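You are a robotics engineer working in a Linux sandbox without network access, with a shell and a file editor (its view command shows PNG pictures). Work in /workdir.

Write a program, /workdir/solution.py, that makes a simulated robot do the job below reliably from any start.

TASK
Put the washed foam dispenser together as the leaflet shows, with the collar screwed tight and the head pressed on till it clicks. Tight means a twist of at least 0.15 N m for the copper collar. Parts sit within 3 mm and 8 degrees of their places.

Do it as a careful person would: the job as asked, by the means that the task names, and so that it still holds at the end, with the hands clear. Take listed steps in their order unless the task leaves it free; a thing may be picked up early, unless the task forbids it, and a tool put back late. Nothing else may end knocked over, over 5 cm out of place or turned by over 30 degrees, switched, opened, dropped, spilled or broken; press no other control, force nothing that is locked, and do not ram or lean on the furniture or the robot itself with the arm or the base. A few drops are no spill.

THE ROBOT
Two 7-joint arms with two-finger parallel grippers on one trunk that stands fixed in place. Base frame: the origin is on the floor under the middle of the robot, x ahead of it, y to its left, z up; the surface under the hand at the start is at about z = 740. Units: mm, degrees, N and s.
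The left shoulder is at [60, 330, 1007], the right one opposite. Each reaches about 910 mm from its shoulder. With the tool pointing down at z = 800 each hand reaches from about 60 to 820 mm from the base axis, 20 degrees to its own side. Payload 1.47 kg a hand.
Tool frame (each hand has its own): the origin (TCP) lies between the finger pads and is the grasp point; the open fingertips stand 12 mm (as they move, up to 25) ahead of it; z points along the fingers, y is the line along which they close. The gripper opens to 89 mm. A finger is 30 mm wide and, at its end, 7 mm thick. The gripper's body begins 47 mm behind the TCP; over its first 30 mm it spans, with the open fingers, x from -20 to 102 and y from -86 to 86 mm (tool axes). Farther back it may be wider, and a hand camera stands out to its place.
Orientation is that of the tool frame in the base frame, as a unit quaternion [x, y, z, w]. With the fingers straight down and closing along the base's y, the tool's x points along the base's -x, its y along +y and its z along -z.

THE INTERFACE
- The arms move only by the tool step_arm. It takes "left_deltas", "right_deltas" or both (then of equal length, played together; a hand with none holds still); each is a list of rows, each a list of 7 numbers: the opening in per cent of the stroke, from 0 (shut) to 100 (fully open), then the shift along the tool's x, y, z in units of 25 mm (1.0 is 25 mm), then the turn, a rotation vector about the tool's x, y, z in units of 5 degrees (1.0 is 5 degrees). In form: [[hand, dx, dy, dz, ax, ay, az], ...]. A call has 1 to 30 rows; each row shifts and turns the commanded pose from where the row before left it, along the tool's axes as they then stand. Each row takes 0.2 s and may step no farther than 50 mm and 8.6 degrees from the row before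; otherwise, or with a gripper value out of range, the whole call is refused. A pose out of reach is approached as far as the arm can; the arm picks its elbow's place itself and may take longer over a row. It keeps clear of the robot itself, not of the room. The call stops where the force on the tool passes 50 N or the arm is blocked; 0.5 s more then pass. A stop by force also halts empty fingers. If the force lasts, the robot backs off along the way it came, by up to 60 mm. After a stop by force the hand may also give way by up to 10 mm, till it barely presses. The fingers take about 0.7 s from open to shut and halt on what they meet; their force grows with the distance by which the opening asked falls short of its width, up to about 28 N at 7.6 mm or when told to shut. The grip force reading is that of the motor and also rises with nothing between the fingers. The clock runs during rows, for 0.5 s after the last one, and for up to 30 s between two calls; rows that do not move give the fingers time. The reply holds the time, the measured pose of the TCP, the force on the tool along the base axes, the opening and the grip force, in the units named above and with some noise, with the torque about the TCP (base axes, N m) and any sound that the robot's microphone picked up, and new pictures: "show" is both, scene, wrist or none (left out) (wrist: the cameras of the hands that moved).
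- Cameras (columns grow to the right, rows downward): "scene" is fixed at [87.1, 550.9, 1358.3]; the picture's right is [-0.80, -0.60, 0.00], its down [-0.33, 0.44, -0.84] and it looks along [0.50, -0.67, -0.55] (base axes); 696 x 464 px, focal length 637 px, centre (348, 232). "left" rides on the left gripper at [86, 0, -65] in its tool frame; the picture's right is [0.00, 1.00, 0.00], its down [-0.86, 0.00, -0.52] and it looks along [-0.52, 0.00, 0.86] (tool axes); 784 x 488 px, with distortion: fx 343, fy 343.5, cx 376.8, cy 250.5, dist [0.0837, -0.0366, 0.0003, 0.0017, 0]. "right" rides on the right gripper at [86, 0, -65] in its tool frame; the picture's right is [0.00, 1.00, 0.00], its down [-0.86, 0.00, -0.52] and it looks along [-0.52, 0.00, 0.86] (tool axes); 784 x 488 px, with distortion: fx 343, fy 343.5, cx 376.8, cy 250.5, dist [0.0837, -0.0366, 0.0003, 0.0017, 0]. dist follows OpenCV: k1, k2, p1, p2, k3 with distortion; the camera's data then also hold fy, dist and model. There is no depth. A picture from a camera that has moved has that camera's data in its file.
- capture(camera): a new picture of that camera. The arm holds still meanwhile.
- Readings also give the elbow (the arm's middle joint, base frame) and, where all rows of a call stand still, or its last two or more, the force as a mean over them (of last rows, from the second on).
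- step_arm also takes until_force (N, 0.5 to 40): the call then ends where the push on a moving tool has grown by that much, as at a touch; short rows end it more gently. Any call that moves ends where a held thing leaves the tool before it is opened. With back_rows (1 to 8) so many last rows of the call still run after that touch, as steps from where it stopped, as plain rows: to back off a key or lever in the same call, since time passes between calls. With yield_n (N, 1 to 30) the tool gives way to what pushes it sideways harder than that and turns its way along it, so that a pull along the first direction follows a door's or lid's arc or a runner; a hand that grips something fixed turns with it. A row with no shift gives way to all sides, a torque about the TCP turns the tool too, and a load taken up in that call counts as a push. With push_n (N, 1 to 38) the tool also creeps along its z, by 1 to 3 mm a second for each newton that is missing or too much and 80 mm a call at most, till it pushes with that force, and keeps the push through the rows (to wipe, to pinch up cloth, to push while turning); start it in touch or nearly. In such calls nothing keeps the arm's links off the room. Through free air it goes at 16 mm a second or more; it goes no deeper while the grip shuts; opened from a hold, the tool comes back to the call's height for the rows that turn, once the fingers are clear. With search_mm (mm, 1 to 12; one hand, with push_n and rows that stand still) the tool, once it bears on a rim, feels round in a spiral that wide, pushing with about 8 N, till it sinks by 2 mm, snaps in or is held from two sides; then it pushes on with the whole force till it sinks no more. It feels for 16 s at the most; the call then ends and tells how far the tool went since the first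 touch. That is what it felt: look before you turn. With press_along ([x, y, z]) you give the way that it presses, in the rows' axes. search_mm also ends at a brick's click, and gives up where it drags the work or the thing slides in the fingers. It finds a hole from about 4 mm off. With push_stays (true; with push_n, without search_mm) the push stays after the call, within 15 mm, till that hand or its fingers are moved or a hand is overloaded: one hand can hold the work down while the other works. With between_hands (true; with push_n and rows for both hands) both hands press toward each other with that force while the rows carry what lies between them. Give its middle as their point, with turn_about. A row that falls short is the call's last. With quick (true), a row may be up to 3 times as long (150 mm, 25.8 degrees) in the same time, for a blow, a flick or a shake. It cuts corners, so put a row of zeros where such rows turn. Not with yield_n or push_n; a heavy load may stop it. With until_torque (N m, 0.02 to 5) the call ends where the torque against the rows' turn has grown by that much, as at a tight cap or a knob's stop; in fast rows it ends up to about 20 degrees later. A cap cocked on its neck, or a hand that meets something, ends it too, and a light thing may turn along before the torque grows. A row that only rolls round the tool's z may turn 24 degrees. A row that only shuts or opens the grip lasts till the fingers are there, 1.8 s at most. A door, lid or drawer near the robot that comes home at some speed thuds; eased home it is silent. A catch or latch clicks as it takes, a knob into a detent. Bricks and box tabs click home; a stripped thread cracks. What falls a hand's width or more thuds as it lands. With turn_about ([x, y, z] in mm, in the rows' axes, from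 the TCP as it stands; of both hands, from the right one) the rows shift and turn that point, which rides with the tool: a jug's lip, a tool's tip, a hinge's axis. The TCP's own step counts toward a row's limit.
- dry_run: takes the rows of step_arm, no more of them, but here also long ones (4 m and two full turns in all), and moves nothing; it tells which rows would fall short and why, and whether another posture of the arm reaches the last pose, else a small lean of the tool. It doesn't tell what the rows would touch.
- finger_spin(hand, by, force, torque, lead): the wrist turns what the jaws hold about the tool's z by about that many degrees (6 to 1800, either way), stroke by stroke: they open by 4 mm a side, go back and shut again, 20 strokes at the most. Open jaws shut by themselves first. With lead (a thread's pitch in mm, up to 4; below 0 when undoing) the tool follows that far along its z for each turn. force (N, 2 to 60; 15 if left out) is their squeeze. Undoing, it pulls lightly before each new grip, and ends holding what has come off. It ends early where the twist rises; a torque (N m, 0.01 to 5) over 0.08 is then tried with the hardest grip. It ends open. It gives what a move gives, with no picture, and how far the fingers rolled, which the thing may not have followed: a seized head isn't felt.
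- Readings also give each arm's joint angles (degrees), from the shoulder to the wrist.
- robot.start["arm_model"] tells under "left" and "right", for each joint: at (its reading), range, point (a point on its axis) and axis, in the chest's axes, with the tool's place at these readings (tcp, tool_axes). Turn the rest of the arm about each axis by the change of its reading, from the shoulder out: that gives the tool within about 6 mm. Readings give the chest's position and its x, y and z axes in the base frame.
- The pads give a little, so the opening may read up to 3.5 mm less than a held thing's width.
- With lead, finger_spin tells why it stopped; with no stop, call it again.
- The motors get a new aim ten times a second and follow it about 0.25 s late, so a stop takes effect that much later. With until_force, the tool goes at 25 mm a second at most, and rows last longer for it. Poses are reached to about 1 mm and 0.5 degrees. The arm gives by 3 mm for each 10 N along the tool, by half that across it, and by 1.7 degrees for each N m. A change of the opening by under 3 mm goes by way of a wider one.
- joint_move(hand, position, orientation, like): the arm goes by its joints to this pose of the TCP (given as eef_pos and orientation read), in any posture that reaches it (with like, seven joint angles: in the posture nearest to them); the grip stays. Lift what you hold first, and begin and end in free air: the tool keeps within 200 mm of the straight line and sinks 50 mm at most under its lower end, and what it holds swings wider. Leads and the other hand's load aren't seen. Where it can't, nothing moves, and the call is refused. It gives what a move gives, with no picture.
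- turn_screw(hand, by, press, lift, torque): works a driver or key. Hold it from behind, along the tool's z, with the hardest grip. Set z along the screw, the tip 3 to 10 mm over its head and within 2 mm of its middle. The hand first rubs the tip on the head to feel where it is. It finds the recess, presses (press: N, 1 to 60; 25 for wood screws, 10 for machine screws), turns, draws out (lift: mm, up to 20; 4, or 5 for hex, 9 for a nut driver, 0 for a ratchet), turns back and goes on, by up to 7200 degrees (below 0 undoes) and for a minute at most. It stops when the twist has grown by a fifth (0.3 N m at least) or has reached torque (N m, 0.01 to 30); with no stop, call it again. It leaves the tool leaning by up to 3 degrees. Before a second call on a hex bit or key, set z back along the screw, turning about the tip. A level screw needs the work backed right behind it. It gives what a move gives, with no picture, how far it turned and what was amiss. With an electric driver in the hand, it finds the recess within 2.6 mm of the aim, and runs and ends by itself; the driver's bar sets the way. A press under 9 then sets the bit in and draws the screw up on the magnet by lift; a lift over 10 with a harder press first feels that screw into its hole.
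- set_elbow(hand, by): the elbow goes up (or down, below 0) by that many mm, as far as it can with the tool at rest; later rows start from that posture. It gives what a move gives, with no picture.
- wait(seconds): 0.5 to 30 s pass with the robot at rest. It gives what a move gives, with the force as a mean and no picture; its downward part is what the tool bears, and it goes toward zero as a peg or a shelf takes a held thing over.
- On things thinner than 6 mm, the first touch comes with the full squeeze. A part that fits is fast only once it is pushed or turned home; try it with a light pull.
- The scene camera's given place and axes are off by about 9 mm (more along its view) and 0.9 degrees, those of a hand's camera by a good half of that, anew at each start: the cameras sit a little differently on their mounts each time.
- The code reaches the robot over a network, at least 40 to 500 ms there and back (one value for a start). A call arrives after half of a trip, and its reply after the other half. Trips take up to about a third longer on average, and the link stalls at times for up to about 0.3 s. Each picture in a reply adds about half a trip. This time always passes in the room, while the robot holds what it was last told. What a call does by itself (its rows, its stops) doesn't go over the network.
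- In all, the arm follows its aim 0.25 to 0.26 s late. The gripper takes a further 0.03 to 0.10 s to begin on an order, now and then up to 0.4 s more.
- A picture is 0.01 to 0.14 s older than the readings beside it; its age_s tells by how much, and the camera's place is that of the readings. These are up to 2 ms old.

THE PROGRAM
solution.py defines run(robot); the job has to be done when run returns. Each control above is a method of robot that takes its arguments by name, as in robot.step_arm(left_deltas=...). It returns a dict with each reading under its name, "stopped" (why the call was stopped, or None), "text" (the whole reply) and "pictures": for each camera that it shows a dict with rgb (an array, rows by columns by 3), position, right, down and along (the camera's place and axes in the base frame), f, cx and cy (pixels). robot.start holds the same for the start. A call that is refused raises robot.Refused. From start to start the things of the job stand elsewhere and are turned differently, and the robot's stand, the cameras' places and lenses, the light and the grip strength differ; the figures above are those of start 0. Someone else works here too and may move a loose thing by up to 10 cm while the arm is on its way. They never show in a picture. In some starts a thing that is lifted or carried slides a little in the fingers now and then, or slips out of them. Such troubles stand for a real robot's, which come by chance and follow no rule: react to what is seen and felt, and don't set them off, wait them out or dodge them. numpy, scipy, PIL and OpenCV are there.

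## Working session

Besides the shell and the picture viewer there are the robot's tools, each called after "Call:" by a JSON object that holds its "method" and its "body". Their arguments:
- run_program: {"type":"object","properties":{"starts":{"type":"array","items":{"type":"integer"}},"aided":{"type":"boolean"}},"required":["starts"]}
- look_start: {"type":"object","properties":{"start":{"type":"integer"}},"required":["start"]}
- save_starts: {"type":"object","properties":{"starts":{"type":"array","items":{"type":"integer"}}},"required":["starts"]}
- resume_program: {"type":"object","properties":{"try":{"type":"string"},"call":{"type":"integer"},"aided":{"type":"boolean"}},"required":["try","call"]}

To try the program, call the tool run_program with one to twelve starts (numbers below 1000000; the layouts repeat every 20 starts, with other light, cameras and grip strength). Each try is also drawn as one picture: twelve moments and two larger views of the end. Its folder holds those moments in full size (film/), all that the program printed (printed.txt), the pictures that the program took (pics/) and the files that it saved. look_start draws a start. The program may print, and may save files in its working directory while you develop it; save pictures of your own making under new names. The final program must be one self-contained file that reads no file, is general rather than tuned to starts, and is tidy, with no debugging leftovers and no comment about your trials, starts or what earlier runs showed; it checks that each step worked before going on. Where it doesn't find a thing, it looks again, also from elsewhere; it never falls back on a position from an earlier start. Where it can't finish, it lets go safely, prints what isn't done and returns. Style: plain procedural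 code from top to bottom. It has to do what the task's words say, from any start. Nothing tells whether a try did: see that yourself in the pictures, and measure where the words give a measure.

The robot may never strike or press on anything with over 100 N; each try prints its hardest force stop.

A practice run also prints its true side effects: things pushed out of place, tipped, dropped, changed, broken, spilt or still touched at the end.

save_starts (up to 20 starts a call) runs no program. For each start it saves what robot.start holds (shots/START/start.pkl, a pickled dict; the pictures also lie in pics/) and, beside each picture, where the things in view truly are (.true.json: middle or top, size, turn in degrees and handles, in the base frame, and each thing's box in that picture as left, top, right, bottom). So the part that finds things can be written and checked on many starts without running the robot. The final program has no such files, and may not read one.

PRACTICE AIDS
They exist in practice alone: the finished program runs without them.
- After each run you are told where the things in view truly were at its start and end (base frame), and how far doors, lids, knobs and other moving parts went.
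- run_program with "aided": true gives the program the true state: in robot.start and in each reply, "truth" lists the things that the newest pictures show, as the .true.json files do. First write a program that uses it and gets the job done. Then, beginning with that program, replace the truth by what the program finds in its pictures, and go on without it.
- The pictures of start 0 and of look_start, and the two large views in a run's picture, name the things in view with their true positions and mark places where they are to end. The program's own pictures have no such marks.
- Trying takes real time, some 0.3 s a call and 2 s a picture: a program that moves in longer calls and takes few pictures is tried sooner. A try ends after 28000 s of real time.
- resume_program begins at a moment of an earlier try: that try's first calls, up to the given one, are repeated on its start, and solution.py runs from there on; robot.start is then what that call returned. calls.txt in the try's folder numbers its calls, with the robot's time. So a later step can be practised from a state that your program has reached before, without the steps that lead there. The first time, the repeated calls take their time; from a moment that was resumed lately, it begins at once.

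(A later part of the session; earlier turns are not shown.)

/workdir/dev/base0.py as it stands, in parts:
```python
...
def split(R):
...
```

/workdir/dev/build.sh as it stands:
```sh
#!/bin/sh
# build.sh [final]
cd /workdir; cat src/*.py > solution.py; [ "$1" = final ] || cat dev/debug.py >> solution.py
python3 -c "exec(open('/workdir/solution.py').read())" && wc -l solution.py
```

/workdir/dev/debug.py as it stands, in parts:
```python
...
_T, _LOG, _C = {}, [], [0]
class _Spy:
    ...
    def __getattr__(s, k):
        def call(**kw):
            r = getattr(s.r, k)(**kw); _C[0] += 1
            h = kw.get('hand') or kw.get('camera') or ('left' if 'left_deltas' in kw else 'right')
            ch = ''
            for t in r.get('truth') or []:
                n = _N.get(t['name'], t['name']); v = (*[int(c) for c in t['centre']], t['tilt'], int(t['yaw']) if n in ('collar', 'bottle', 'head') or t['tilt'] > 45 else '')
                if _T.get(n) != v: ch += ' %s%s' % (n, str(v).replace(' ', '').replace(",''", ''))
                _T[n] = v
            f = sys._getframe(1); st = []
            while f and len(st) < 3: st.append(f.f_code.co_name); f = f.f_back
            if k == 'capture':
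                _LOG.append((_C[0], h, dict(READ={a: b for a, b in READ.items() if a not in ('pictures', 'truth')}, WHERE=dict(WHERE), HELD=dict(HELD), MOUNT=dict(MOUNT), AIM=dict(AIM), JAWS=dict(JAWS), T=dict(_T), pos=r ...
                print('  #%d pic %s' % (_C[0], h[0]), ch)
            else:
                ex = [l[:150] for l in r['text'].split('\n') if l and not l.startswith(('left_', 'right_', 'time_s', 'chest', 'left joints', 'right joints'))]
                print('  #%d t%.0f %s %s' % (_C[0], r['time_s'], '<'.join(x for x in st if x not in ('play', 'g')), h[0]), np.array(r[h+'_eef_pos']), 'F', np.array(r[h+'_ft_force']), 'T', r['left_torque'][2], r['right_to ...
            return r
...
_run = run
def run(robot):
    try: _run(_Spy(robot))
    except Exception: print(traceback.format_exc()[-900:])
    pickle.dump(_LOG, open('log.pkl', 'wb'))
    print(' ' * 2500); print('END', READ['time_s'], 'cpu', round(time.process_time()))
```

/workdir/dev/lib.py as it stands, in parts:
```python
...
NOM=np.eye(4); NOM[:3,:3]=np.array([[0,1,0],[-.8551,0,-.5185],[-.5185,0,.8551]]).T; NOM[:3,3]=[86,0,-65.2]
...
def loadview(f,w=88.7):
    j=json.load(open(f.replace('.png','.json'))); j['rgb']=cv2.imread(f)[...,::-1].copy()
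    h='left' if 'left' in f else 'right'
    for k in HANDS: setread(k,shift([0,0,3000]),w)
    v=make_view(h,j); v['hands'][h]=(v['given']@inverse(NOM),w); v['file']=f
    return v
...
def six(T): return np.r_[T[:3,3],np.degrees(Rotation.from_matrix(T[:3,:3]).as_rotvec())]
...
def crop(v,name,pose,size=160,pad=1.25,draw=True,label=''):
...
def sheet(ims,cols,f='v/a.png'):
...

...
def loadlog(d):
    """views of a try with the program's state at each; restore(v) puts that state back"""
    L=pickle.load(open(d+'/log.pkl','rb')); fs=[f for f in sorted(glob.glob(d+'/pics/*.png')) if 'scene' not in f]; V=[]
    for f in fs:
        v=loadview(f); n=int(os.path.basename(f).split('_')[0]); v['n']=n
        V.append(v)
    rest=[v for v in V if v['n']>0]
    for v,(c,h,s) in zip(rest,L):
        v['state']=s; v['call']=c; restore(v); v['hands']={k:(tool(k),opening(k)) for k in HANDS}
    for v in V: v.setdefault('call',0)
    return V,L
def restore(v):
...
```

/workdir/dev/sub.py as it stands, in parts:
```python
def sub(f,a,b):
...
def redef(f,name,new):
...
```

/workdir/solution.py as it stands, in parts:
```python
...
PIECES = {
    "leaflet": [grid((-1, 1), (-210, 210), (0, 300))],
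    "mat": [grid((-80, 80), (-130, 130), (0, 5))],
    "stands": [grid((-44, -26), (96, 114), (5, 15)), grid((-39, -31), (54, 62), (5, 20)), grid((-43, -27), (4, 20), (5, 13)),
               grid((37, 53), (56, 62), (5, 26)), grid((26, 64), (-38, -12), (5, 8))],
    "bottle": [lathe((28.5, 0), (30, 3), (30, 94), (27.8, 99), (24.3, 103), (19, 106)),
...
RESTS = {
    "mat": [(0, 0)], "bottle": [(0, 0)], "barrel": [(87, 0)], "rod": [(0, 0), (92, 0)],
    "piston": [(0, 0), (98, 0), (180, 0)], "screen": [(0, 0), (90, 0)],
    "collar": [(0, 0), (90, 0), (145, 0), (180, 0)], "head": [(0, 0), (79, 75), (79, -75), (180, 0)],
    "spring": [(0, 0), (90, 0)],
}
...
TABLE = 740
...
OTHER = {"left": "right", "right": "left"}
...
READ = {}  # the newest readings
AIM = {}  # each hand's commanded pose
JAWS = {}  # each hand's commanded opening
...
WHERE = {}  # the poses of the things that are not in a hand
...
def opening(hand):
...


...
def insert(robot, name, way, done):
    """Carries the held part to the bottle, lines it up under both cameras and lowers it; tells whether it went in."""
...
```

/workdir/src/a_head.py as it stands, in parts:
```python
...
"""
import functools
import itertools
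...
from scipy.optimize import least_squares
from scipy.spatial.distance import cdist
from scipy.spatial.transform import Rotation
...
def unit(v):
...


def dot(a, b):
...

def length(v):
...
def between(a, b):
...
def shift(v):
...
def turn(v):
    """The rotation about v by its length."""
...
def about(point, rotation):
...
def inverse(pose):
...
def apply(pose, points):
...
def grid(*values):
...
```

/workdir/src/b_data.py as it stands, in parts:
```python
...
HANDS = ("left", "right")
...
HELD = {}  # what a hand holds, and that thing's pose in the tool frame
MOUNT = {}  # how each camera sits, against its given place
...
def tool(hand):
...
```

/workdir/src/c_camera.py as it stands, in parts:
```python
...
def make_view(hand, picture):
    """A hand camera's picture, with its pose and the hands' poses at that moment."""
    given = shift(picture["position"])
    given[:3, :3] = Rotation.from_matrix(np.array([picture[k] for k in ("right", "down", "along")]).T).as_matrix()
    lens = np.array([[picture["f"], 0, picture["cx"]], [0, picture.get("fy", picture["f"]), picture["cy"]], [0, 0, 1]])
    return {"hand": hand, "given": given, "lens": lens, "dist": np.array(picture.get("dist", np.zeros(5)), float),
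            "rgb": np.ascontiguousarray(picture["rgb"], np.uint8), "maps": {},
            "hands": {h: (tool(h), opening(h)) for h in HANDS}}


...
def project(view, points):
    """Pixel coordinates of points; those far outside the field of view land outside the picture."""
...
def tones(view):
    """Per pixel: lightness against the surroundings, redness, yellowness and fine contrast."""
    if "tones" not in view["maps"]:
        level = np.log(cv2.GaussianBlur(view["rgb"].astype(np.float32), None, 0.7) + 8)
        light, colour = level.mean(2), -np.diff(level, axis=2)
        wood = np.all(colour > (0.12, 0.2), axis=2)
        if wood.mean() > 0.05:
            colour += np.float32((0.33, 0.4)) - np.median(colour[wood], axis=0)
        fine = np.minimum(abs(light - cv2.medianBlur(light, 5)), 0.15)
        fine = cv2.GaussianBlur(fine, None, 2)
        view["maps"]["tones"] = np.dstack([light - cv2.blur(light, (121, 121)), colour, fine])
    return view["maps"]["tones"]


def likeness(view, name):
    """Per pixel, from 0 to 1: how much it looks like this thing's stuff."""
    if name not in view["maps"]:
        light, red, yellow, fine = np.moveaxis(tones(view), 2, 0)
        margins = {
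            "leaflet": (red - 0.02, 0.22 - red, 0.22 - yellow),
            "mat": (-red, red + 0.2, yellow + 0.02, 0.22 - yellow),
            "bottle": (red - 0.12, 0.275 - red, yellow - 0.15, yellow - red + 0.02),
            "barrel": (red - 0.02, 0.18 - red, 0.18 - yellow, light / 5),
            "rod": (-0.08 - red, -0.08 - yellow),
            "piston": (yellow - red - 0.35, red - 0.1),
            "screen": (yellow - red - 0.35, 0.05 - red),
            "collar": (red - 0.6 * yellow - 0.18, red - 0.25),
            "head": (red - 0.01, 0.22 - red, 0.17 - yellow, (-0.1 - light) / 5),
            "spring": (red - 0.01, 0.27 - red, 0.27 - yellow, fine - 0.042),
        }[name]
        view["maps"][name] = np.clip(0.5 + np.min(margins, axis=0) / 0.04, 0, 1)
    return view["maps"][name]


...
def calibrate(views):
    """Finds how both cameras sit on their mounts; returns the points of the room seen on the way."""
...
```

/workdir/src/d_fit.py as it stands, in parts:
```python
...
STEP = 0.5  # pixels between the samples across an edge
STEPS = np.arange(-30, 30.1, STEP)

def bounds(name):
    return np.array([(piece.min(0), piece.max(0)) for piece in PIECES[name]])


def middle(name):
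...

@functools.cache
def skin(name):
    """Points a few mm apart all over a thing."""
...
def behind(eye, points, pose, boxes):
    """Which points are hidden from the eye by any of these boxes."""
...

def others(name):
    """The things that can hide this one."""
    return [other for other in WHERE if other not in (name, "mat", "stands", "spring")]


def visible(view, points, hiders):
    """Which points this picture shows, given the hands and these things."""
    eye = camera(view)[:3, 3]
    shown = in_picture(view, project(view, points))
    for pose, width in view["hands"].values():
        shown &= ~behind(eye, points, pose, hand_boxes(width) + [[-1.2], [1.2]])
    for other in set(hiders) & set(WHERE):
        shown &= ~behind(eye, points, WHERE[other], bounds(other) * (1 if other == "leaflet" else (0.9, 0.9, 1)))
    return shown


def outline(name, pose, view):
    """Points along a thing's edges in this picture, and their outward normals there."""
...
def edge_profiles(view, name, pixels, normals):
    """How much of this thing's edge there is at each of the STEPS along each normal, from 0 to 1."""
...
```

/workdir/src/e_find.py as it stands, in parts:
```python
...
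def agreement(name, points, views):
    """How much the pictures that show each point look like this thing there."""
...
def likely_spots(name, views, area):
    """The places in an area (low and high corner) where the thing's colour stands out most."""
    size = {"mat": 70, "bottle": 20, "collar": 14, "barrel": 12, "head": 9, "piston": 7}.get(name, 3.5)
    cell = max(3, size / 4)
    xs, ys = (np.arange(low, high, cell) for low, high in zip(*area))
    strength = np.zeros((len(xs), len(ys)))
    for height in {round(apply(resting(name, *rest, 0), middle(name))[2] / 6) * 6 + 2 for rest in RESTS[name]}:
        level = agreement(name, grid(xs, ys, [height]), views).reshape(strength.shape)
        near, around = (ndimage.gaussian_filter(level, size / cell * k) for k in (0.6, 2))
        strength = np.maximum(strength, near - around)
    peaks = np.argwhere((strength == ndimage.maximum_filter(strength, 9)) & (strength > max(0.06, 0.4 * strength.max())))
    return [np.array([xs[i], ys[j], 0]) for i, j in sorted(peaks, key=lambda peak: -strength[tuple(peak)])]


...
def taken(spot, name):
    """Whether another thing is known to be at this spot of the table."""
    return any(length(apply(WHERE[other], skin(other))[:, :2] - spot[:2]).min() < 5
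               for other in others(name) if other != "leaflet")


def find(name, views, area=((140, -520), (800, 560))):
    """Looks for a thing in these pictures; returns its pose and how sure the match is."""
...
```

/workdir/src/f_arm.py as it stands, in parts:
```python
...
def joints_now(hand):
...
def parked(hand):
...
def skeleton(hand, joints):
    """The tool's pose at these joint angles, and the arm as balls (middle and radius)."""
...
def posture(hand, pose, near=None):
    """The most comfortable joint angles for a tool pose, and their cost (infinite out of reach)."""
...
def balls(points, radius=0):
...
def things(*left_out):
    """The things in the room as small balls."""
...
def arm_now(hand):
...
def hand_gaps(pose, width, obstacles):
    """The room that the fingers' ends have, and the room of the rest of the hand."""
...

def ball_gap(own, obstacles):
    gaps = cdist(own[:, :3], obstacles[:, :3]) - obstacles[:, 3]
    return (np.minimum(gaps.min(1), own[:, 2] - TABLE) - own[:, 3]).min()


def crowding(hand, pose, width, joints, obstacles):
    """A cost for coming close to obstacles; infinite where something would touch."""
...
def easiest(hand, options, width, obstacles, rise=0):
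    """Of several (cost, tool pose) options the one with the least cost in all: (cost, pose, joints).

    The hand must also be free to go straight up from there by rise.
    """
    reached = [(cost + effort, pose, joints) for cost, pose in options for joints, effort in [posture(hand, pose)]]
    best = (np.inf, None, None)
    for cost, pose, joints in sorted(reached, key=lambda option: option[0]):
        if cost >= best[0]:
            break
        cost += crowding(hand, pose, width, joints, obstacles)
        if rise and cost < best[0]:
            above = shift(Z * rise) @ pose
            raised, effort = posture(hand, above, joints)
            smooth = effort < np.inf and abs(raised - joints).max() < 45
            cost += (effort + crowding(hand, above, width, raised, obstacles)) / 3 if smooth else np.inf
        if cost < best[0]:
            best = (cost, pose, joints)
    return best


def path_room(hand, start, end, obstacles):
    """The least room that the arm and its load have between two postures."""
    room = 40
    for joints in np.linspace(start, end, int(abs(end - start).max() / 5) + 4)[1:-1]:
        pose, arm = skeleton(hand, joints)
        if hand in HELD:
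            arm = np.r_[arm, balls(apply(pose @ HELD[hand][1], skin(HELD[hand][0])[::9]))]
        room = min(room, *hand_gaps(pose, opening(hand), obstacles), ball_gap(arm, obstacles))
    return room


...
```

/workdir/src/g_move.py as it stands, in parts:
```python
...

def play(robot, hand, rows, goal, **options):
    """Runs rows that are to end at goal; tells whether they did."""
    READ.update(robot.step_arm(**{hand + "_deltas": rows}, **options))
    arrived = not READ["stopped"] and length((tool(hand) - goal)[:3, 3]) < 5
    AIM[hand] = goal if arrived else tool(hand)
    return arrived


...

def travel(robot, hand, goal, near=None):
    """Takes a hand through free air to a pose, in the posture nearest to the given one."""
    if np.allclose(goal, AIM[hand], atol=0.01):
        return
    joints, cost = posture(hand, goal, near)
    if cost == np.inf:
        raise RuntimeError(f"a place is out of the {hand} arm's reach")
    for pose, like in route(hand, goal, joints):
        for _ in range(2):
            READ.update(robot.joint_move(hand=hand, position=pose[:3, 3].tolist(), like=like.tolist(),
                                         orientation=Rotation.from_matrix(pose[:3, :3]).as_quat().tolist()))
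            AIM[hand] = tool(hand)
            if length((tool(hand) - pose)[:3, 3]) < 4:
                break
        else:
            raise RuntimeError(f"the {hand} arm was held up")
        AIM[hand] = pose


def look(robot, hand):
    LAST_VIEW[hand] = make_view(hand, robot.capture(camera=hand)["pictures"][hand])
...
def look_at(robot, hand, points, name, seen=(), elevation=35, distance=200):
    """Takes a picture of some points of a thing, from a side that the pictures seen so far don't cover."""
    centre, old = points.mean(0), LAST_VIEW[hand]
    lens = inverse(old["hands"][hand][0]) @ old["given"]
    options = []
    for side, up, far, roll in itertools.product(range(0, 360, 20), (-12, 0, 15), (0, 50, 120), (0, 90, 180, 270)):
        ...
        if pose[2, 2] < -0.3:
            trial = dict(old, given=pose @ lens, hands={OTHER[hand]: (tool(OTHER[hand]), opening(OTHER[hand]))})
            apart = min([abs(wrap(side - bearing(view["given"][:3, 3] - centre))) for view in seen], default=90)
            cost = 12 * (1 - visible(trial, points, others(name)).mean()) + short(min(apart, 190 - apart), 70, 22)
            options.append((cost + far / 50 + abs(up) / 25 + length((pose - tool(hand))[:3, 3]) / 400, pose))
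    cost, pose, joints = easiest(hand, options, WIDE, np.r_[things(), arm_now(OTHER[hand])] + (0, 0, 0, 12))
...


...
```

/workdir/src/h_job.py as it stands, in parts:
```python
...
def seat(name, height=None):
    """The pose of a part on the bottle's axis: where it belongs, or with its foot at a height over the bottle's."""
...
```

View /workdir/v/a.png

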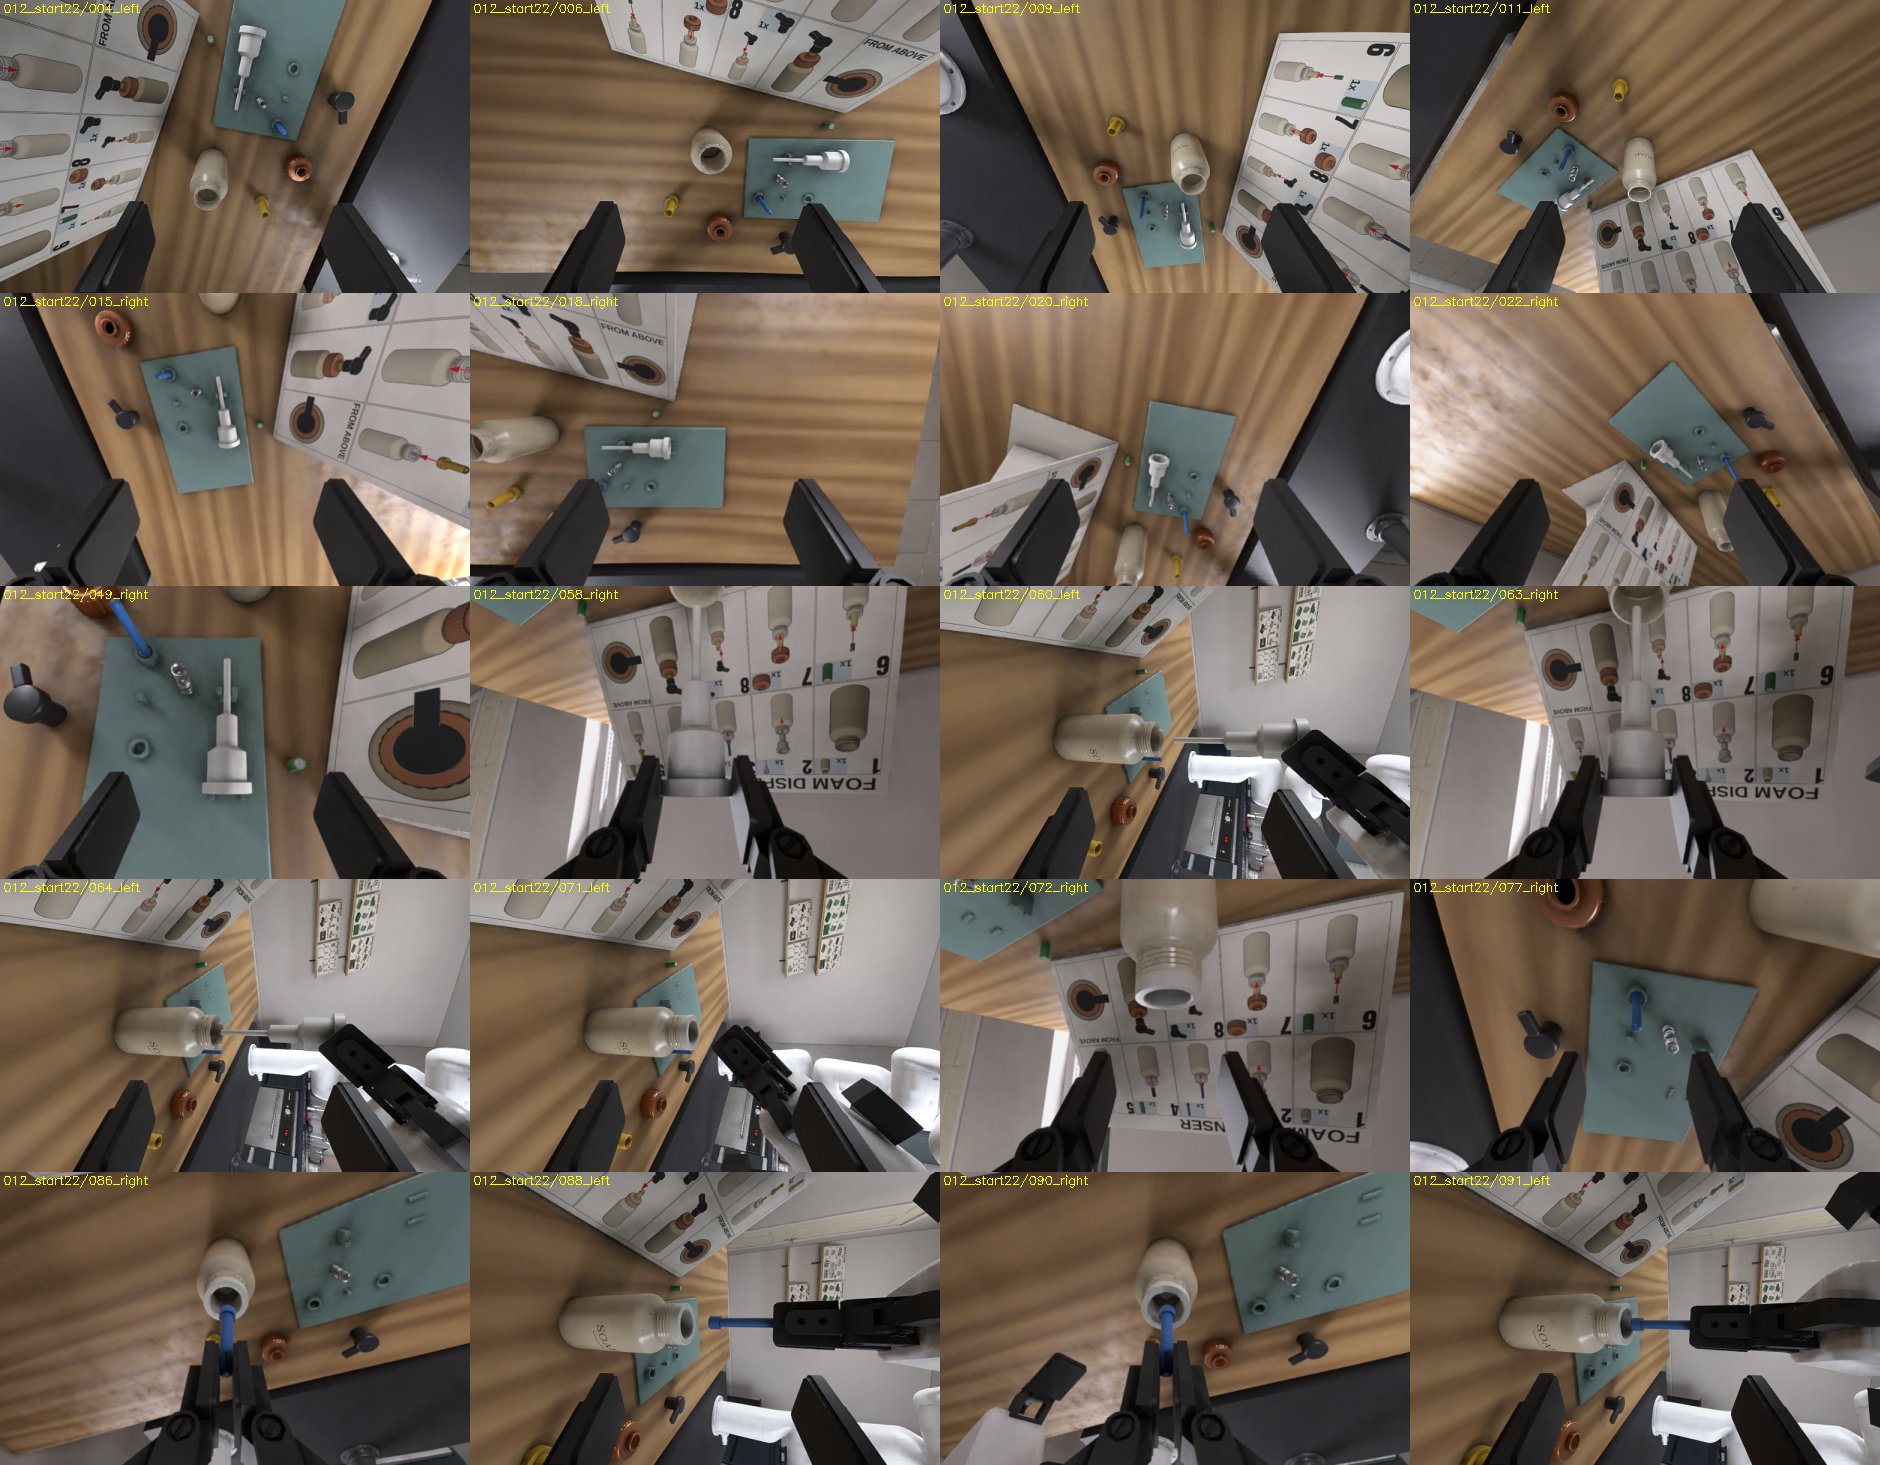

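```bash
cd /workdir && cat > dev/t.py <<'E'
exec(open('/workdir/dev/lib.py').read())
V,L=loadlog('runs/012_start22')
D=np.array([six(inverse(v['hands'][v['hand']][0])@v['given']@inverse(NOM)) for v in V[2:]]); print(np.median(D,0))
for v,d in zip(V[2:],D-np.median(D,0)):
    if abs(d).max()>.25: print(v['call'],v['hand'],d)
E
python3 dev/t.py; sed -n '84,100p' runs/012_start22/calls.txt | cut -c1-200; grep '#75 ' runs/012_start22/printed.txt; cat runs/012_start22/pics/090_right.json | tr -d ' \n'
```

```text
[ 1.06  0.08  0.95 -0.01  0.08 -0.02]
3 left [-0.83 -0.31 -1.23  0.02  0.11  0.05]
5 left [ 0.07  0.41 -1.39  0.05 -0.1   0.16]
7 left [-1.21  0.3  -1.24  0.02 -0.    0.08]
9 left [-1.56  0.19 -1.21  0.18  0.1   0.02]
12 right [ 0.26  0.86 -0.56  0.12  0.01  0.1 ]
14 right [ 0.53 -0.03  0.45 -0.02 -0.12 -0.07]
16 right [ 0.9  -0.42  1.   -0.13  0.04  0.01]
18 right [-0.31 -0.59  0.34  0.05  0.06 -0.  ]
21 left [-0.36 -0.45 -1.31 -0.18  0.14 -0.22]
23 left [-0.39 -0.18 -1.31  0.01 -0.16 -0.19]
25 left [-0.91  0.42 -1.21  0.13 -0.03  0.12]
27 left [-1.55 -0.12 -1.23  0.16  0.11  0.2 ]
30 right [-0.17  0.46  0.23  0.13 -0.04  0.14]
32 right [ 0.49 -0.1   0.11 -0.06 -0.11 -0.03]
34 right [ 0.27 -0.55  0.39 -0.1   0.07 -0.07]
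36 right [ 0.05 -0.67  0.13 -0.11  0.13 -0.01]
38 right [-0.16  0.45  0.3   0.03 -0.1   0.09]
45 right [ 0.52  0.11  0.64  0.09  0.09 -0.13]
47 left [ 0.    0.7  -0.48 -0.    0.07 -0.18]
49 right [ 0.75 -0.01  1.18  0.07 -0.02 -0.07]
50 left [-0.11  0.66 -0.59 -0.09  0.   -0.09]
56 left [-0.09  0.78 -0.53 -0.09  0.   -0.09]
57 right [0.1  0.1  0.8  0.08 0.03 0.04]
61 right [ 0.05  0.11  0.26  0.17 -0.1  -0.07]
68 right [ 1.01 -0.08  0.2   0.01 -0.05  0.05]
70 left [-0.16  0.98 -0.82 -0.01  0.06 -0.07]
72 right [ 0.68  0.63  2.17 -0.12 -0.12  0.03]
73 left [-0.39  0.89 -0.53 -0.   -0.03 -0.12]
77 right [ 0.98 -0.36  0.   -0.01 -0.07  0.01]
78 left [-0.39  0.88 -0.53  0.   -0.03 -0.11]
84 left [-0.43  0.92 -0.45  0.   -0.03 -0.11]
90 left [-0.36  0.12 -1.92 -0.09  0.01  0.03]
97 left [-0.23 -0.49 -1.19 -0.1  -0.03  0.  ]
102 right [ 0.18 -0.34  0.88  0.15  0.08  0.  ]
104 left [-0.85 -0.51 -1.08 -0.11  0.06 -0.06]
105 right [ 0.1  -0.34  0.83  0.15  0.08  0.  ]
111 left [-0.35 -0.33 -1.23 -0.17  0.05 -0.  ]
112 right [ 0.18 -0.34  0.88  0.15  0.08 -0.  ]
115 right [ 0.36  0.81  0.19  0.1  -0.02  0.03]
122 right [ 0.35  0.    0.78 -0.14 -0.1   0.02]
84 156.1 s capture
85 156.5 s capture
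86 164.0 s joint_move
87 165.5 s joint_move
88 168.0 s joint_move
89 169.2 s joint_move
90 169.4 s capture
91 171.2 s step_arm
92 174.2 s step_arm
93 175.7 s step_arm
94 177.7 s step_arm
95 179.1 s joint_move
96 181.9 s joint_move
97 182.1 s capture
98 185.0 s joint_move
99 189.4 s joint_move
100 191.2 s joint_move
  #75 t146 glide<insert r [463.7 135.4 917.2] F [-0.5  0.5 -0.3] T 0.02 0.01 w 8.1 stopped in row 16 (right hand): the force on the tool changed by as much as was asked; the commanded pose now lies on the row's line, as far along as  | rod(466,135,872,1)
{"position":[544.5,101.4,1020.0],"right":[-0.3582,-0.9336,-0.0067],"down":[-0.8014,0.3037,0.5153],"along":[-0.479,0.1899,-0.857],"f":343.0,"cx":376.8,"cy":250.5,"fy":343.5,"dist":[0.0837,-0.0366,0.0003,0.0017,0],"model":"radial","age_s":0.04}
```

```bash
cd /workdir && cat > dev/t.py <<'E'
exec(open('/workdir/dev/lib.py').read())
_c=crossings
def crossings(p):
    global R; R=_c(p); return R
for d in ('runs/012_start22','runs/012_start4','runs/012_start21'):
  for mode in (0,1,.5):
    V,L=loadlog(d); S=V[2:20]
    for v in S:
        e=six(inverse(v['given'])@v['hands'][v['hand']][0]@NOM)*mode
        v['given']=v['given']@shift(e[:3])@turn(e[3:])
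    P=calibrate(S); print(d,mode,len(P),np.median(abs(R[1])).round(3),*[six(MOUNT[h]) for h in HANDS])
V,L=loadlog('runs/012_start22')
for v in V[2:12]: print(v['state']['READ']['chest position'],v['state']['READ']['chest axes'],v['state']['READ'][v['hand']+'_orientation'])
E
python3 dev/t.py
```

```text
runs/012_start22 0 1498 0.442 [-6.6  -2.41  3.4  -0.2   0.14 -0.58] [ 0.35  7.52  7.35 -0.06 -0.18  0.11]
runs/012_start22 1 1405 0.52 [-6.6  -1.37  2.81  0.01  0.12 -0.37] [ 0.36  6.27  7.19  0.04 -0.18 -0.02]
runs/012_start22 0.5 1482 0.453 [-6.52 -2.    3.   -0.11  0.12 -0.47] [ 0.24  6.89  7.22 -0.02 -0.16  0.05]
runs/012_start4 0 2295 0.342 [ 4.68 -1.58 -0.67 -0.01 -0.27  0.26] [ 2.72  5.26 -6.11 -0.16  0.2  -0.1 ]
runs/012_start4 1 1989 0.547 [ 4.25 -1.62 -3.23  0.15 -0.26  0.46] [ 3.17  5.54 -7.42  0.    0.16  0.1 ]
runs/012_start4 0.5 2250 0.401 [ 4.51 -1.71 -1.97  0.07 -0.27  0.37] [ 3.    5.47 -6.68 -0.07  0.17  0.02]
runs/012_start21 0 402 0.524 [-1.59  2.1  -2.8   0.72  0.51  0.27] [ 0.12  0.33 -0.61 -0.09  0.52  0.81]
runs/012_start21 1 369 0.606 [-2.3   4.63 -0.44  1.28  0.59  0.48] [-0.22 -0.55  2.47 -0.03  0.59  0.81]
runs/012_start21 0.5 394 0.537 [-1.94  3.12 -2.35  0.98  0.55  0.42] [ 0.08  0.15  0.56 -0.04  0.53  0.83]
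[0.1, -0.1, 1006.9] [[1.0, -0.0001, 0.0], [0.0001, 1.0, 0.0], [0.0, 0.0, 1.0]] [0.763, -0.641, 0.065, 0.054]
[0.2, -0.2, 1006.9] [[1.0, 0.0, -0.0001], [0.0, 1.0, 0.0001], [0.0001, -0.0001, 1.0]] [0.985, 0.002, 0.174, 0.001]
[0.1, -0.1, 1006.9] [[1.0, 0.0, 0.0], [0.0, 1.0, 0.0], [0.0, 0.0, 1.0]] [0.764, 0.643, 0.034, -0.029]
[0.1, -0.1, 1006.9] [[1.0, 0.0001, 0.0], [-0.0001, 1.0, 0.0], [0.0, 0.0, 1.0]] [0.382, 0.923, -0.017, 0.041]
[0.1, -0.1, 1006.9] [[1.0, 0.0001, 0.0], [-0.0001, 1.0, 0.0], [0.0, 0.0, 1.0]] [0.762, 0.642, 0.066, -0.057]
[0.1, -0.1, 1006.9] [[1.0, 0.0, 0.0], [0.0, 1.0, 0.0], [0.0, 0.0, 1.0]] [0.985, -0.001, 0.174, -0.001]
[0.1, -0.1, 1006.9] [[1.0, 0.0, 0.0], [0.0, 1.0, 0.0], [0.0, 0.0, 1.0]] [0.765, -0.643, 0.034, 0.029]
[0.1, -0.1, 1006.9] [[1.0, -0.0001, 0.0], [0.0001, 1.0, 0.0], [0.0, 0.0, 1.0]] [-0.382, 0.923, 0.019, 0.04]
[0.1, -0.2, 1006.9] [[1.0, -0.0001, 0.0], [0.0001, 1.0, 0.0], [0.0, 0.0, 1.0]] [0.762, -0.642, 0.065, 0.054]
[0.1, -0.1, 1006.9] [[1.0, 0.0001, 0.0], [-0.0001, 1.0, 0.0], [0.0, 0.0, 1.0]] [0.985, -0.002, 0.174, 0.0]
```

```bash
cd /workdir && cat > dev/t.py <<'E'
exec(open('/workdir/dev/lib.py').read())
for d in ('runs/012_start22','runs/012_start4'):
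  V,L=loadlog(d)
  for h in HANDS:
    S=[v for v in V[2:] if v['hand']==h]
    A=[v['state']['AIM'][h] for v in S]; R=[v['hands'][h][0] for v in S]; C=[v['given']@inverse(NOM) for v in S]; J=[skeleton(h,np.array(v['state']['READ'][h+'_joint angles']))[0] for v in S]
    for n,a,b in (('aim-read',A,R),('aim-cam',A,C),('read-cam',R,C),('joint-read',J,R),('joint-cam',J,C)):
        D=np.array([six(inverse(x)@y) for x,y in zip(a,b)]); W=np.array([(y-x)[:3,3] for x,y in zip(a,b)]); print(h,n.ljust(10),'tool mean',D.mean(0),'sd',D.std(0),'world',W.mean(0),W.std(0))
E
python3 dev/t.py
```

```text
left aim-read   tool mean [ 0.1   0.01 -0.07 -0.   -0.01 -0.02] sd [0.29 0.25 0.25 0.12 0.14 0.11] world [-0.07  0.08  0.06] [0.24 0.31 0.23]
left aim-cam    tool mean [ 0.63  0.35 -0.14 -0.03  0.08 -0.07] sd [0.47 0.5  0.4  0.13 0.11 0.1 ] world [ 0.48 -0.35  0.65] [0.41 0.35 0.33]
left read-cam   tool mean [ 0.53  0.34 -0.07 -0.02  0.09 -0.05] sd [0.48 0.52 0.4  0.1  0.07 0.11] world [ 0.55 -0.43  0.59] [0.24 0.27 0.3 ]
left joint-read tool mean [ 0.   -0.04 -0.09  0.02  0.01  0.  ] sd [0.29 0.27 0.27 0.05 0.05 0.05] world [0.01 0.03 0.1 ] [0.27 0.31 0.25]
left joint-cam  tool mean [ 0.53  0.3  -0.16  0.    0.1  -0.04] sd [0.47 0.63 0.52 0.09 0.09 0.1 ] world [ 0.56 -0.4   0.68] [0.25 0.42 0.32]
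right aim-read   tool mean [-0.07 -0.04  0.07  0.02 -0.04  0.  ] sd [0.4  0.34 0.44 0.13 0.11 0.12] world [-0.12  0.02 -0.04] [0.23 0.39 0.5 ]
right aim-cam    tool mean [ 1.32  0.02  1.53  0.03  0.03 -0.01] sd [0.46 0.37 0.37 0.14 0.1  0.12] world [ 0.73  0.19 -1.29] [0.61 1.27 0.61]
right read-cam   tool mean [ 1.39  0.06  1.47  0.02  0.07 -0.01] sd [0.36 0.43 0.54 0.1  0.08 0.06] world [ 0.86  0.17 -1.25] [0.66 1.17 0.75]
right joint-read tool mean [ 0.17 -0.07 -0.25 -0.02  0.    0.  ] sd [0.38 0.31 0.22 0.05 0.07 0.05] world [-0.11 -0.04  0.09] [0.34 0.38 0.32]
right joint-cam  tool mean [ 1.56 -0.01  1.21  0.    0.07 -0.01] sd [0.58 0.55 0.56 0.11 0.07 0.07] world [ 0.75  0.12 -1.15] [0.8  1.29 0.81]
left aim-read   tool mean [-0.01  0.11 -0.13 -0.   -0.01 -0.05] sd [0.41 0.23 0.35 0.12 0.1  0.12] world [ 0.02  0.18 -0.  ] [0.17 0.51 0.24]
left aim-cam    tool mean [ 0.23  0.07 -0.08 -0.    0.06  0.  ] sd [0.44 0.36 0.35 0.12 0.11 0.1 ] world [ 0.26 -0.13  0.09] [0.42 0.43 0.25]
left read-cam   tool mean [ 0.24 -0.04  0.04 -0.    0.07  0.05] sd [0.54 0.25 0.2  0.06 0.04 0.07] world [ 0.24 -0.3   0.09] [0.38 0.33 0.22]
left joint-read tool mean [ 0.08  0.13 -0.14  0.01  0.02 -0.02] sd [0.24 0.22 0.27 0.05 0.05 0.05] world [0.04 0.12 0.11] [0.19 0.28 0.28]
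left joint-cam  tool mean [ 0.33  0.08 -0.09  0.    0.09  0.04] sd [0.55 0.33 0.29 0.05 0.06 0.07] world [ 0.28 -0.19  0.2 ] [0.4  0.43 0.35]
right aim-read   tool mean [ 0.11 -0.2   0.11  0.04  0.    0.03] sd [0.36 0.47 0.47 0.15 0.19 0.15] world [-0.04 -0.04 -0.07] [0.33 0.57 0.44]
right aim-cam    tool mean [ 0.55 -0.23  0.76  0.04  0.09 -0.01] sd [0.32 0.59 0.45 0.14 0.2  0.14] world [ 0.39 -0.17 -0.63] [0.41 0.75 0.54]
right read-cam   tool mean [ 0.44 -0.03  0.66  0.    0.08 -0.04] sd [0.34 0.37 0.32 0.05 0.07 0.08] world [ 0.44 -0.12 -0.56] [0.33 0.41 0.43]
right joint-read tool mean [-0.07 -0.03 -0.07 -0.    0.01  0.01] sd [0.25 0.23 0.21 0.04 0.06 0.05] world [-0.09  0.03  0.02] [0.22 0.29 0.15]
right joint-cam  tool mean [ 0.37 -0.06  0.59 -0.    0.09 -0.03] sd [0.3  0.4  0.41 0.04 0.05 0.08] world [ 0.35 -0.09 -0.54] [0.29 0.41 0.48]
```

```bash
cd /workdir && cat > dev/t.py <<'E'
exec(open('/workdir/dev/lib.py').read())
V,L=loadlog('runs/012_start22'); B={v['call']:v for v in V}; ims=[]
for c in (97,102,104,105):
    v=B[c]; restore(v); n,w=HELD['left']; p=tool('left')@w
    ims.append(crop(v,n,p,300,2.2))
    ims.append(crop(dict(v,rgb=np.dstack([likeness(v,n)*255]*3).astype(np.uint8)),n,p,300,2.2))
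for c in (84,85,111,112):
    v=B[c]; restore(v); ims.append(crop(v,'spring',seat('spring',110),300,2.2,0))
sheet([(255*(i/255.)**.7).astype(np.uint8) for i in ims],6)
E
python3 dev/t.py
```

```text
(no output)
```

View /workdir/v/a.png

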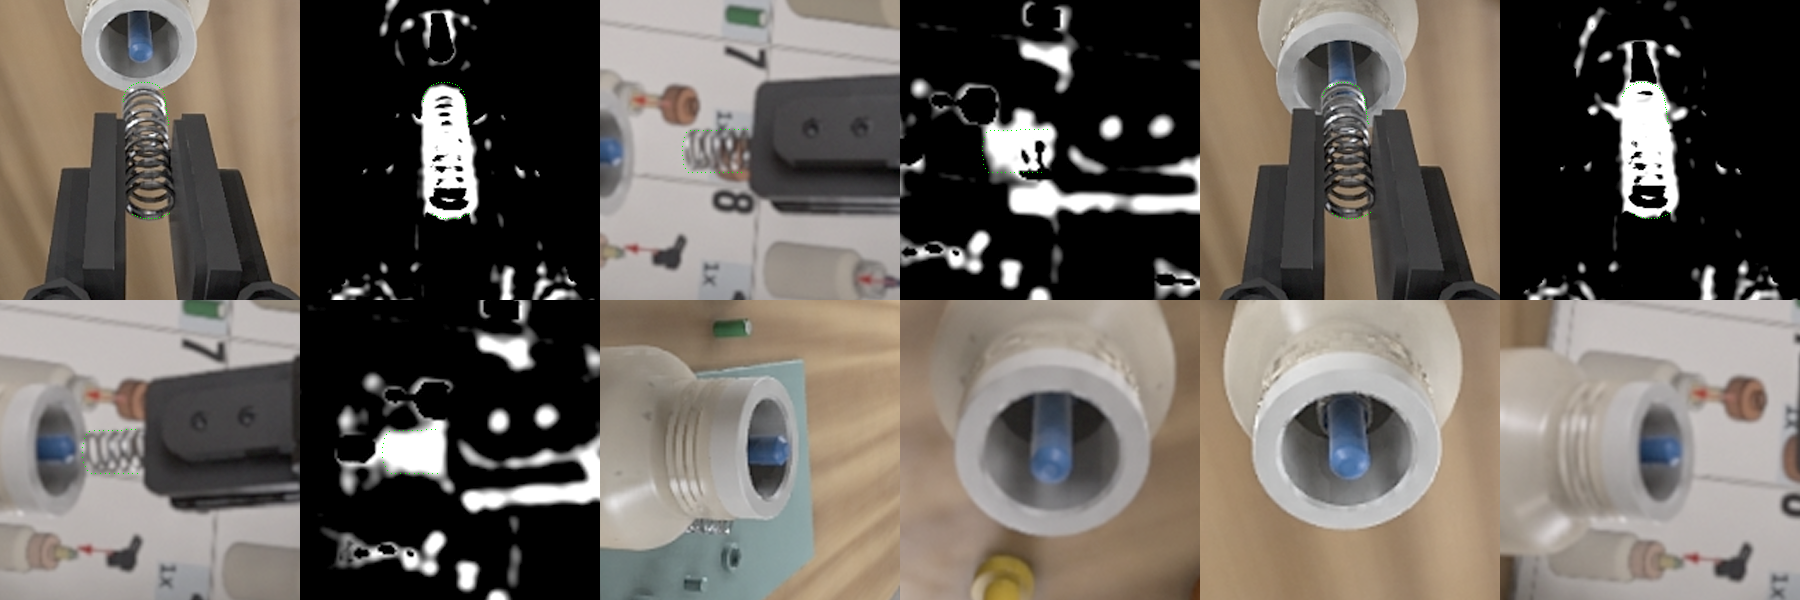

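```bash
cd /workdir
python3 - <<'E'
exec(open('/workdir/dev/sub.py').read())
# --- tones / table mask
sub('c_camera.py','''        view["maps"]["tones"] = np.dstack([light - cv2.blur(light, (121, 121)), colour, fine])''','''        ground = np.float32((colour[..., 1] > 0.25) | (colour[..., 0] < 0)) + 0.02
        around = cv2.blur(light * ground, (121, 121)) / cv2.blur(ground, (121, 121))
        view["maps"]["tones"] = np.dstack([light - around, colour, fine])''')
sub('c_camera.py','lightness against the surroundings','lightness against the table around it')
sub('c_camera.py','''            "leaflet": (red''','''            "table": (np.maximum(yellow - 0.2, -red),),\n            "leaflet": (red''')
sub('e_find.py','''    peaks = np.argwhere(''','''    table = agreement("table", grid(xs, ys, [TABLE]), views).reshape(strength.shape)
    strength *= np.clip(4 * ndimage.gaussian_filter(table, 40 / cell) - 1.4, 0, 1)
    peaks = np.argwhere(''')
# --- views know what the hands hold
sub('c_camera.py','''"hands": {h: (tool(h), opening(h)) for h in HANDS}}''','''"hands": {h: (tool(h), opening(h)) for h in HANDS},
            "held": {name: tool(h) @ within for h, (name, within) in HELD.items()}}''')
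redef('d_fit.py','others','''
def others(name):
    """The things that can hide this one."""
    return [other for other in PIECES if other not in (name, "mat", "stands", "spring")]
''')
sub('d_fit.py','''    for other in set(hiders) & set(WHERE):
        shown &= ~behind(eye, points, WHERE[other], bounds(other) * (1 if other == "leaflet" else (0.9, 0.9, 1)))''','''    for other, pose in {**view["held"], **WHERE}.items():
        if other in hiders:
            shown &= ~covered(eye, points, other, pose)''')
sub('d_fit.py','''def others(''','''def covered(eye, points, name, pose):
    """Which points a thing hides from the eye; its round pieces count as eight-sided."""
    hidden = np.zeros(len(points), bool)
    for piece, box in zip(PIECES[name], bounds(name)):
        turns = (0,) if len(piece) == 8 else (0, 45)
        hidden |= np.all([behind(eye, points, pose @ turn(Z * angle), box[None]) for angle in turns], axis=0)
    return hidden


def others(''')
sub('d_fit.py','def bounds(','@functools.cache\ndef bounds(')
sub('e_find.py','for other in others(name) if other != "leaflet")','for other in set(others(name)) & set(WHERE) - {"leaflet"})')
redef('d_fit.py','fit','''
def fit_together(poses, views, spread, frame, floor=0):
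    """The common move that lays some things' edges on those of the pictures, and how well each bit then lies.

    spread says how far off they may be along and about the frame's axes. Edges under floor are left out.
    """
    random, moved, move = np.random.default_rng(1), np.zeros(6), np.eye(4)
    for scale in (1, 0.4, 0.15):
        axes, centre, tables, levers = frame[:3, :3], (move @ frame)[:3, 3], [], []
        for view, (name, pose) in itertools.product(views, poses.items()):
            points, normals = outline(name, move @ pose, view)
            points, normals = points[points[:, 2] > floor], normals[points[:, 2] > floor]
            if len(points) > 5:
                nudged = [points + axis * 0.1 for axis in axes.T]
                nudged += [points + np.cross(axis, points - centre) * np.radians(0.1) for axis in axes.T]
                levers.append(dot(project(view, nudged) - project(view, points), normals) * 10)
                tables.append(edge_profiles(view, name, project(view, points), normals))
        if not tables:
            return move, np.zeros(1)
        table, lever = np.concatenate(tables), np.concatenate(levers, 1) * np.c_[list(spread)] / STEP
        mean, scatter, doubt = np.zeros(6), np.eye(6) * scale, 0.002 + 1 / len(table)
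        for _ in range(8):
            tries = mean + random.standard_normal((300, 6)) @ scatter
            slide = tries @ lever
            blurred = ndimage.gaussian_filter1d(table, np.clip(0.2 * slide.std(0).mean(), 0.5, 4), axis=1)
            column = np.clip(np.rint(slide).astype(int) + len(STEPS) // 2, 0, len(STEPS) - 1)
            scores = blurred[np.arange(len(table)), column]
            best = np.argsort(doubt * dot(tries + moved, tries + moved) - scores.mean(1))[:24]
            mean, scatter = tries[best].mean(0), np.linalg.cholesky(np.cov(tries[best].T) * 1.3 + 1e-8 * np.eye(6)).T
        step, moved = mean * spread, moved + mean
        move = shift(axes @ step[:3]) @ about(centre, turn(axes @ step[3:])) @ move
    return move, scores[best[0]]


def fit(name, pose, views, spread, axes=None):
    """Fits one thing, with the spread along its own axes or those of another frame."""
    frame = (pose if axes is None else axes).copy()
    frame[:3, 3] = apply(pose, middle(name))
    move, edges = fit_together({name: pose}, views, spread, frame)
    return move @ pose, edges
''')
# --- routing
redef('f_arm.py','path_room','''
def path_room(hand, start, end, obstacles, enough):
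    """The least room that the arm and its load have between two postures; none where the tool swings wide."""
    first, last = (skeleton(hand, joints)[0][:3, 3] for joints in (start, end))
    states = [skeleton(hand, joints) for joints in np.linspace(start, end, int(abs(end - start).max() / 5) + 4)[1:-1]]
    places = np.array([pose[:3, 3] for pose, _ in states])
    if cdist(places, np.linspace(first, last)).min(1).max() > 160 or places[:, 2].min() < min(first[2], last[2]) - 35:
        return -np.inf
    room = 40
    for pose, arm in states:
        if hand in HELD:
            arm = np.r_[arm, balls(apply(pose @ HELD[hand][1], skin(HELD[hand][0])[::9]))]
        room = min(room, *hand_gaps(pose, opening(hand), obstacles), ball_gap(arm, obstacles))
        if room < enough:
            break
    return room
''')
redef('f_arm.py','route','''
def route(hand, goal, joints, barred):
    """Stops (pose and joints) on a clear way to a goal; barred holds pairs of postures not to move between."""
    obstacles = np.r_[things(), arm_now(OTHER[hand])]
    stops = [(tool(hand), joints_now(hand)), (goal, joints), (parked(hand), posture(hand, parked(hand))[0])]
    for pose, near in stops[:2]:
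        home, away = (unit(v[:3, 3] * (1, 1, 0)) for v in (parked(hand) - pose, pose - tool(OTHER[hand])))
        for step in (Z * 70, Z * 150 + home * 40, -90 * pose[:3, 2], home * 130 + Z * 40, away * 110 + Z * 40,
                     away * 200 + Z * 110, home * 250 + Z * 110, Z * 90 - X * 120):
            moved, cost = posture(hand, shift(step) @ pose, near)
            if cost < np.inf:
                stops.append((shift(step) @ pose, moved))
    postures = np.array([stop[1] for stop in stops])
    own_room = min(path_room(hand, end, end, obstacles, 0) for end in postures[:2])
    for wanted in (22, 10, 3):
        enough = min(wanted, own_room - 1)
        times, cleared = 1 + cdist(postures, postures, "chebyshev") / 80, set()
        for a, b in barred:
            times[np.ix_(length(postures - a) < 3, length(postures - b) < 3)] = 0
        while True:
            before = shortest_path(times, return_predecessors=True, indices=0)[1]
            way = [1]
            while way[0] > 0:
                way.insert(0, before[way[0]])
            if way[0] < 0:
                break
            for a, b in set(zip(way, way[1:])) - cleared:
                if path_room(hand, postures[a], postures[b], obstacles, enough) < enough:
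                    times[a, b] = 0
                    break
                cleared.add((a, b))
            else:
                return [stops[stop] for stop in way[1:]]
    raise RuntimeError(f"the {hand} arm has no clear way")
''')
redef('f_arm.py','ball_gap','''
def ball_gap(own, obstacles):
    close = obstacles[np.all((obstacles > own.min(0) - 190) & (obstacles < own.max(0) + 190), axis=1)]
    gaps = (cdist(own[:, :3], close[:, :3]) - close[:, 3]).min(1, initial=200)
    return (np.minimum(gaps, own[:, 2] - TABLE) - own[:, 3]).min()
''')
sub('a_head.py','from scipy.spatial.distance','from scipy.sparse.csgraph import shortest_path\nfrom scipy.spatial.distance')
redef('g_move.py','travel','''
def travel(robot, hand, goal, near=None):
    """Takes a hand through free air to a pose, in the posture nearest to the given one."""
    joints, cost = posture(hand, goal, near)
    if cost == np.inf:
        raise RuntimeError(f"a place is out of the {hand} arm's reach")
    barred = []
    while not np.allclose(goal, AIM[hand], atol=0.01):
        if len(barred) > 5:
            raise RuntimeError(f"the {hand} arm was held up")
        for pose, like in route(hand, goal, joints, barred):
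            start = joints_now(hand)
            with contextlib.suppress(robot.Refused):
                READ.update(robot.joint_move(hand=hand, position=pose[:3, 3].tolist(), like=like.tolist(),
                                             orientation=Rotation.from_matrix(pose[:3, :3]).as_quat().tolist()))
            AIM[hand] = pose if reached(hand, pose) else tool(hand)
            if not reached(hand, pose):
                barred.append((start, like))
                break
''')
sub('g_move.py','''def play(''','''def reached(hand, pose):
    off = tool(hand) - pose
    return length(off[:3, 3]) < 5 and abs(off[:3, :3]).max() < 0.05


def play(''')
sub('g_move.py','length((tool(hand) - goal)[:3, 3]) < 5','reached(hand, goal)')
sub('f_arm.py','reached = [','rated = ['); sub('f_arm.py','sorted(reached,','sorted(rated,')
sub('a_head.py','import functools','import contextlib\nimport functools')
sub('g_move.py','''            options.append((cost + far''','''            if "leaflet" in WHERE:
                backdrop = points + 6 * (points - eye[:3, 3])
                cost += 1.5 * covered(eye[:3, 3], backdrop, "leaflet", WHERE["leaflet"]).mean()
            options.append((cost + far''')
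sub('g_move.py','hands={OTHER[hand]: (tool(OTHER[hand]), opening(OTHER[hand]))})','held={},\n                         hands={OTHER[hand]: (tool(OTHER[hand]), opening(OTHER[hand]))})')
sub('/workdir/dev/debug.py','''    try: _run(_Spy(robot))
    except Exception: print(traceback.format_exc()[-900:])
''','''    out = sys.stdout; sys.stdout = open('debug.txt', 'w')
    try: _run(_Spy(robot))
    except Exception: print(traceback.format_exc())
    _LOG.append((-1, 'left', dict(READ={a: b for a, b in READ.items() if a not in ('pictures', 'truth')}, WHERE=dict(WHERE), HELD=dict(HELD), MOUNT=dict(MOUNT), AIM=dict(AIM), JAWS=dict(JAWS), T=dict(_T))))
    sys.stdout.close(); sys.stdout = out
''')
sub('/workdir/dev/debug.py',"print(' ' * 2500); ","print(open('debug.txt').read().strip().split('\\n')[-1][:200]); ")
sub('/workdir/dev/debug.py',"ex = [l[:150] for","ex = [l.replace('the force on the tool changed by as much as was asked', 'FORCE').split('; the commanded')[0][:170] for")
sub('/workdir/dev/lib.py',"v['hands']={k:(tool(k),opening(k)) for k in HANDS}","v['hands']={k:(tool(k),opening(k)) for k in HANDS}; v['held']={n:tool(k)@w for k,(n,w) in HELD.items()}")
sub('/workdir/dev/lib.py',"    for k in HANDS: setread","    HELD.clear()\n    for k in HANDS: setread")
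E
grep -h -o 'the commanded pose now lies.*' -r runs/00[3-9]*/printed.txt | sort | uniq -c | sort -rn | head -3
cat > dev/t.py <<'E'
exec(open('/workdir/dev/lib.py').read())
V,L=loadlog('runs/012_start22'); restore(V[18]); W=dict(WHERE); WHERE.clear(); WHERE['leaflet']=W['leaflet']
for n in RESTS:
    t=time.time(); p,s=find(n,V[:10]); print(n,p[:3,3],round(s,2),round(time.time()-t,1)); WHERE[n]=p
E
export OMP_NUM_THREADS=1 OPENBLAS_NUM_THREADS=1; python3 dev/t.py
```

```text
      1 the commanded pose now lies on the row's line, as far along as the tool got [23.2, 23.1, 37.4, 115.4, -83.6, 44.1, -69.5]
      1 the commanded pose now lies on the row's line, as far along as the tool got ["stopped in row 5 (right hand): the force on the tool changed by as much as was asked; the commanded pose now lies on the row's line, as far along as the tool got"]
      1 the commanded pose now lies on the row's line, as far along as the tool got ["stopped in row 22 (right hand): the force on the tool changed by as much as was asked; the commanded pose now lies on the row's line, as far along as the tool got"]
mat [396.81 -71.94 740.  ] 0.68 1.7
bottle [466.09 133.22 740.74] 0.57 1.4
barrel [442.85  17.28 764.22] 0.71 2.8
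rod [362.48  33.33 744.77] 0.66 0.7
piston [347.98 202.8  739.48] 0.59 1.5
screen [501.12 -77.61 739.82] 0.49 0.8
collar [301.46 107.54 740.21] 0.54 2.1
head [275.64 -25.8  739.94] 0.69 1.8
spring [402.79  -0.7  744.92] 0.65 0.6
```

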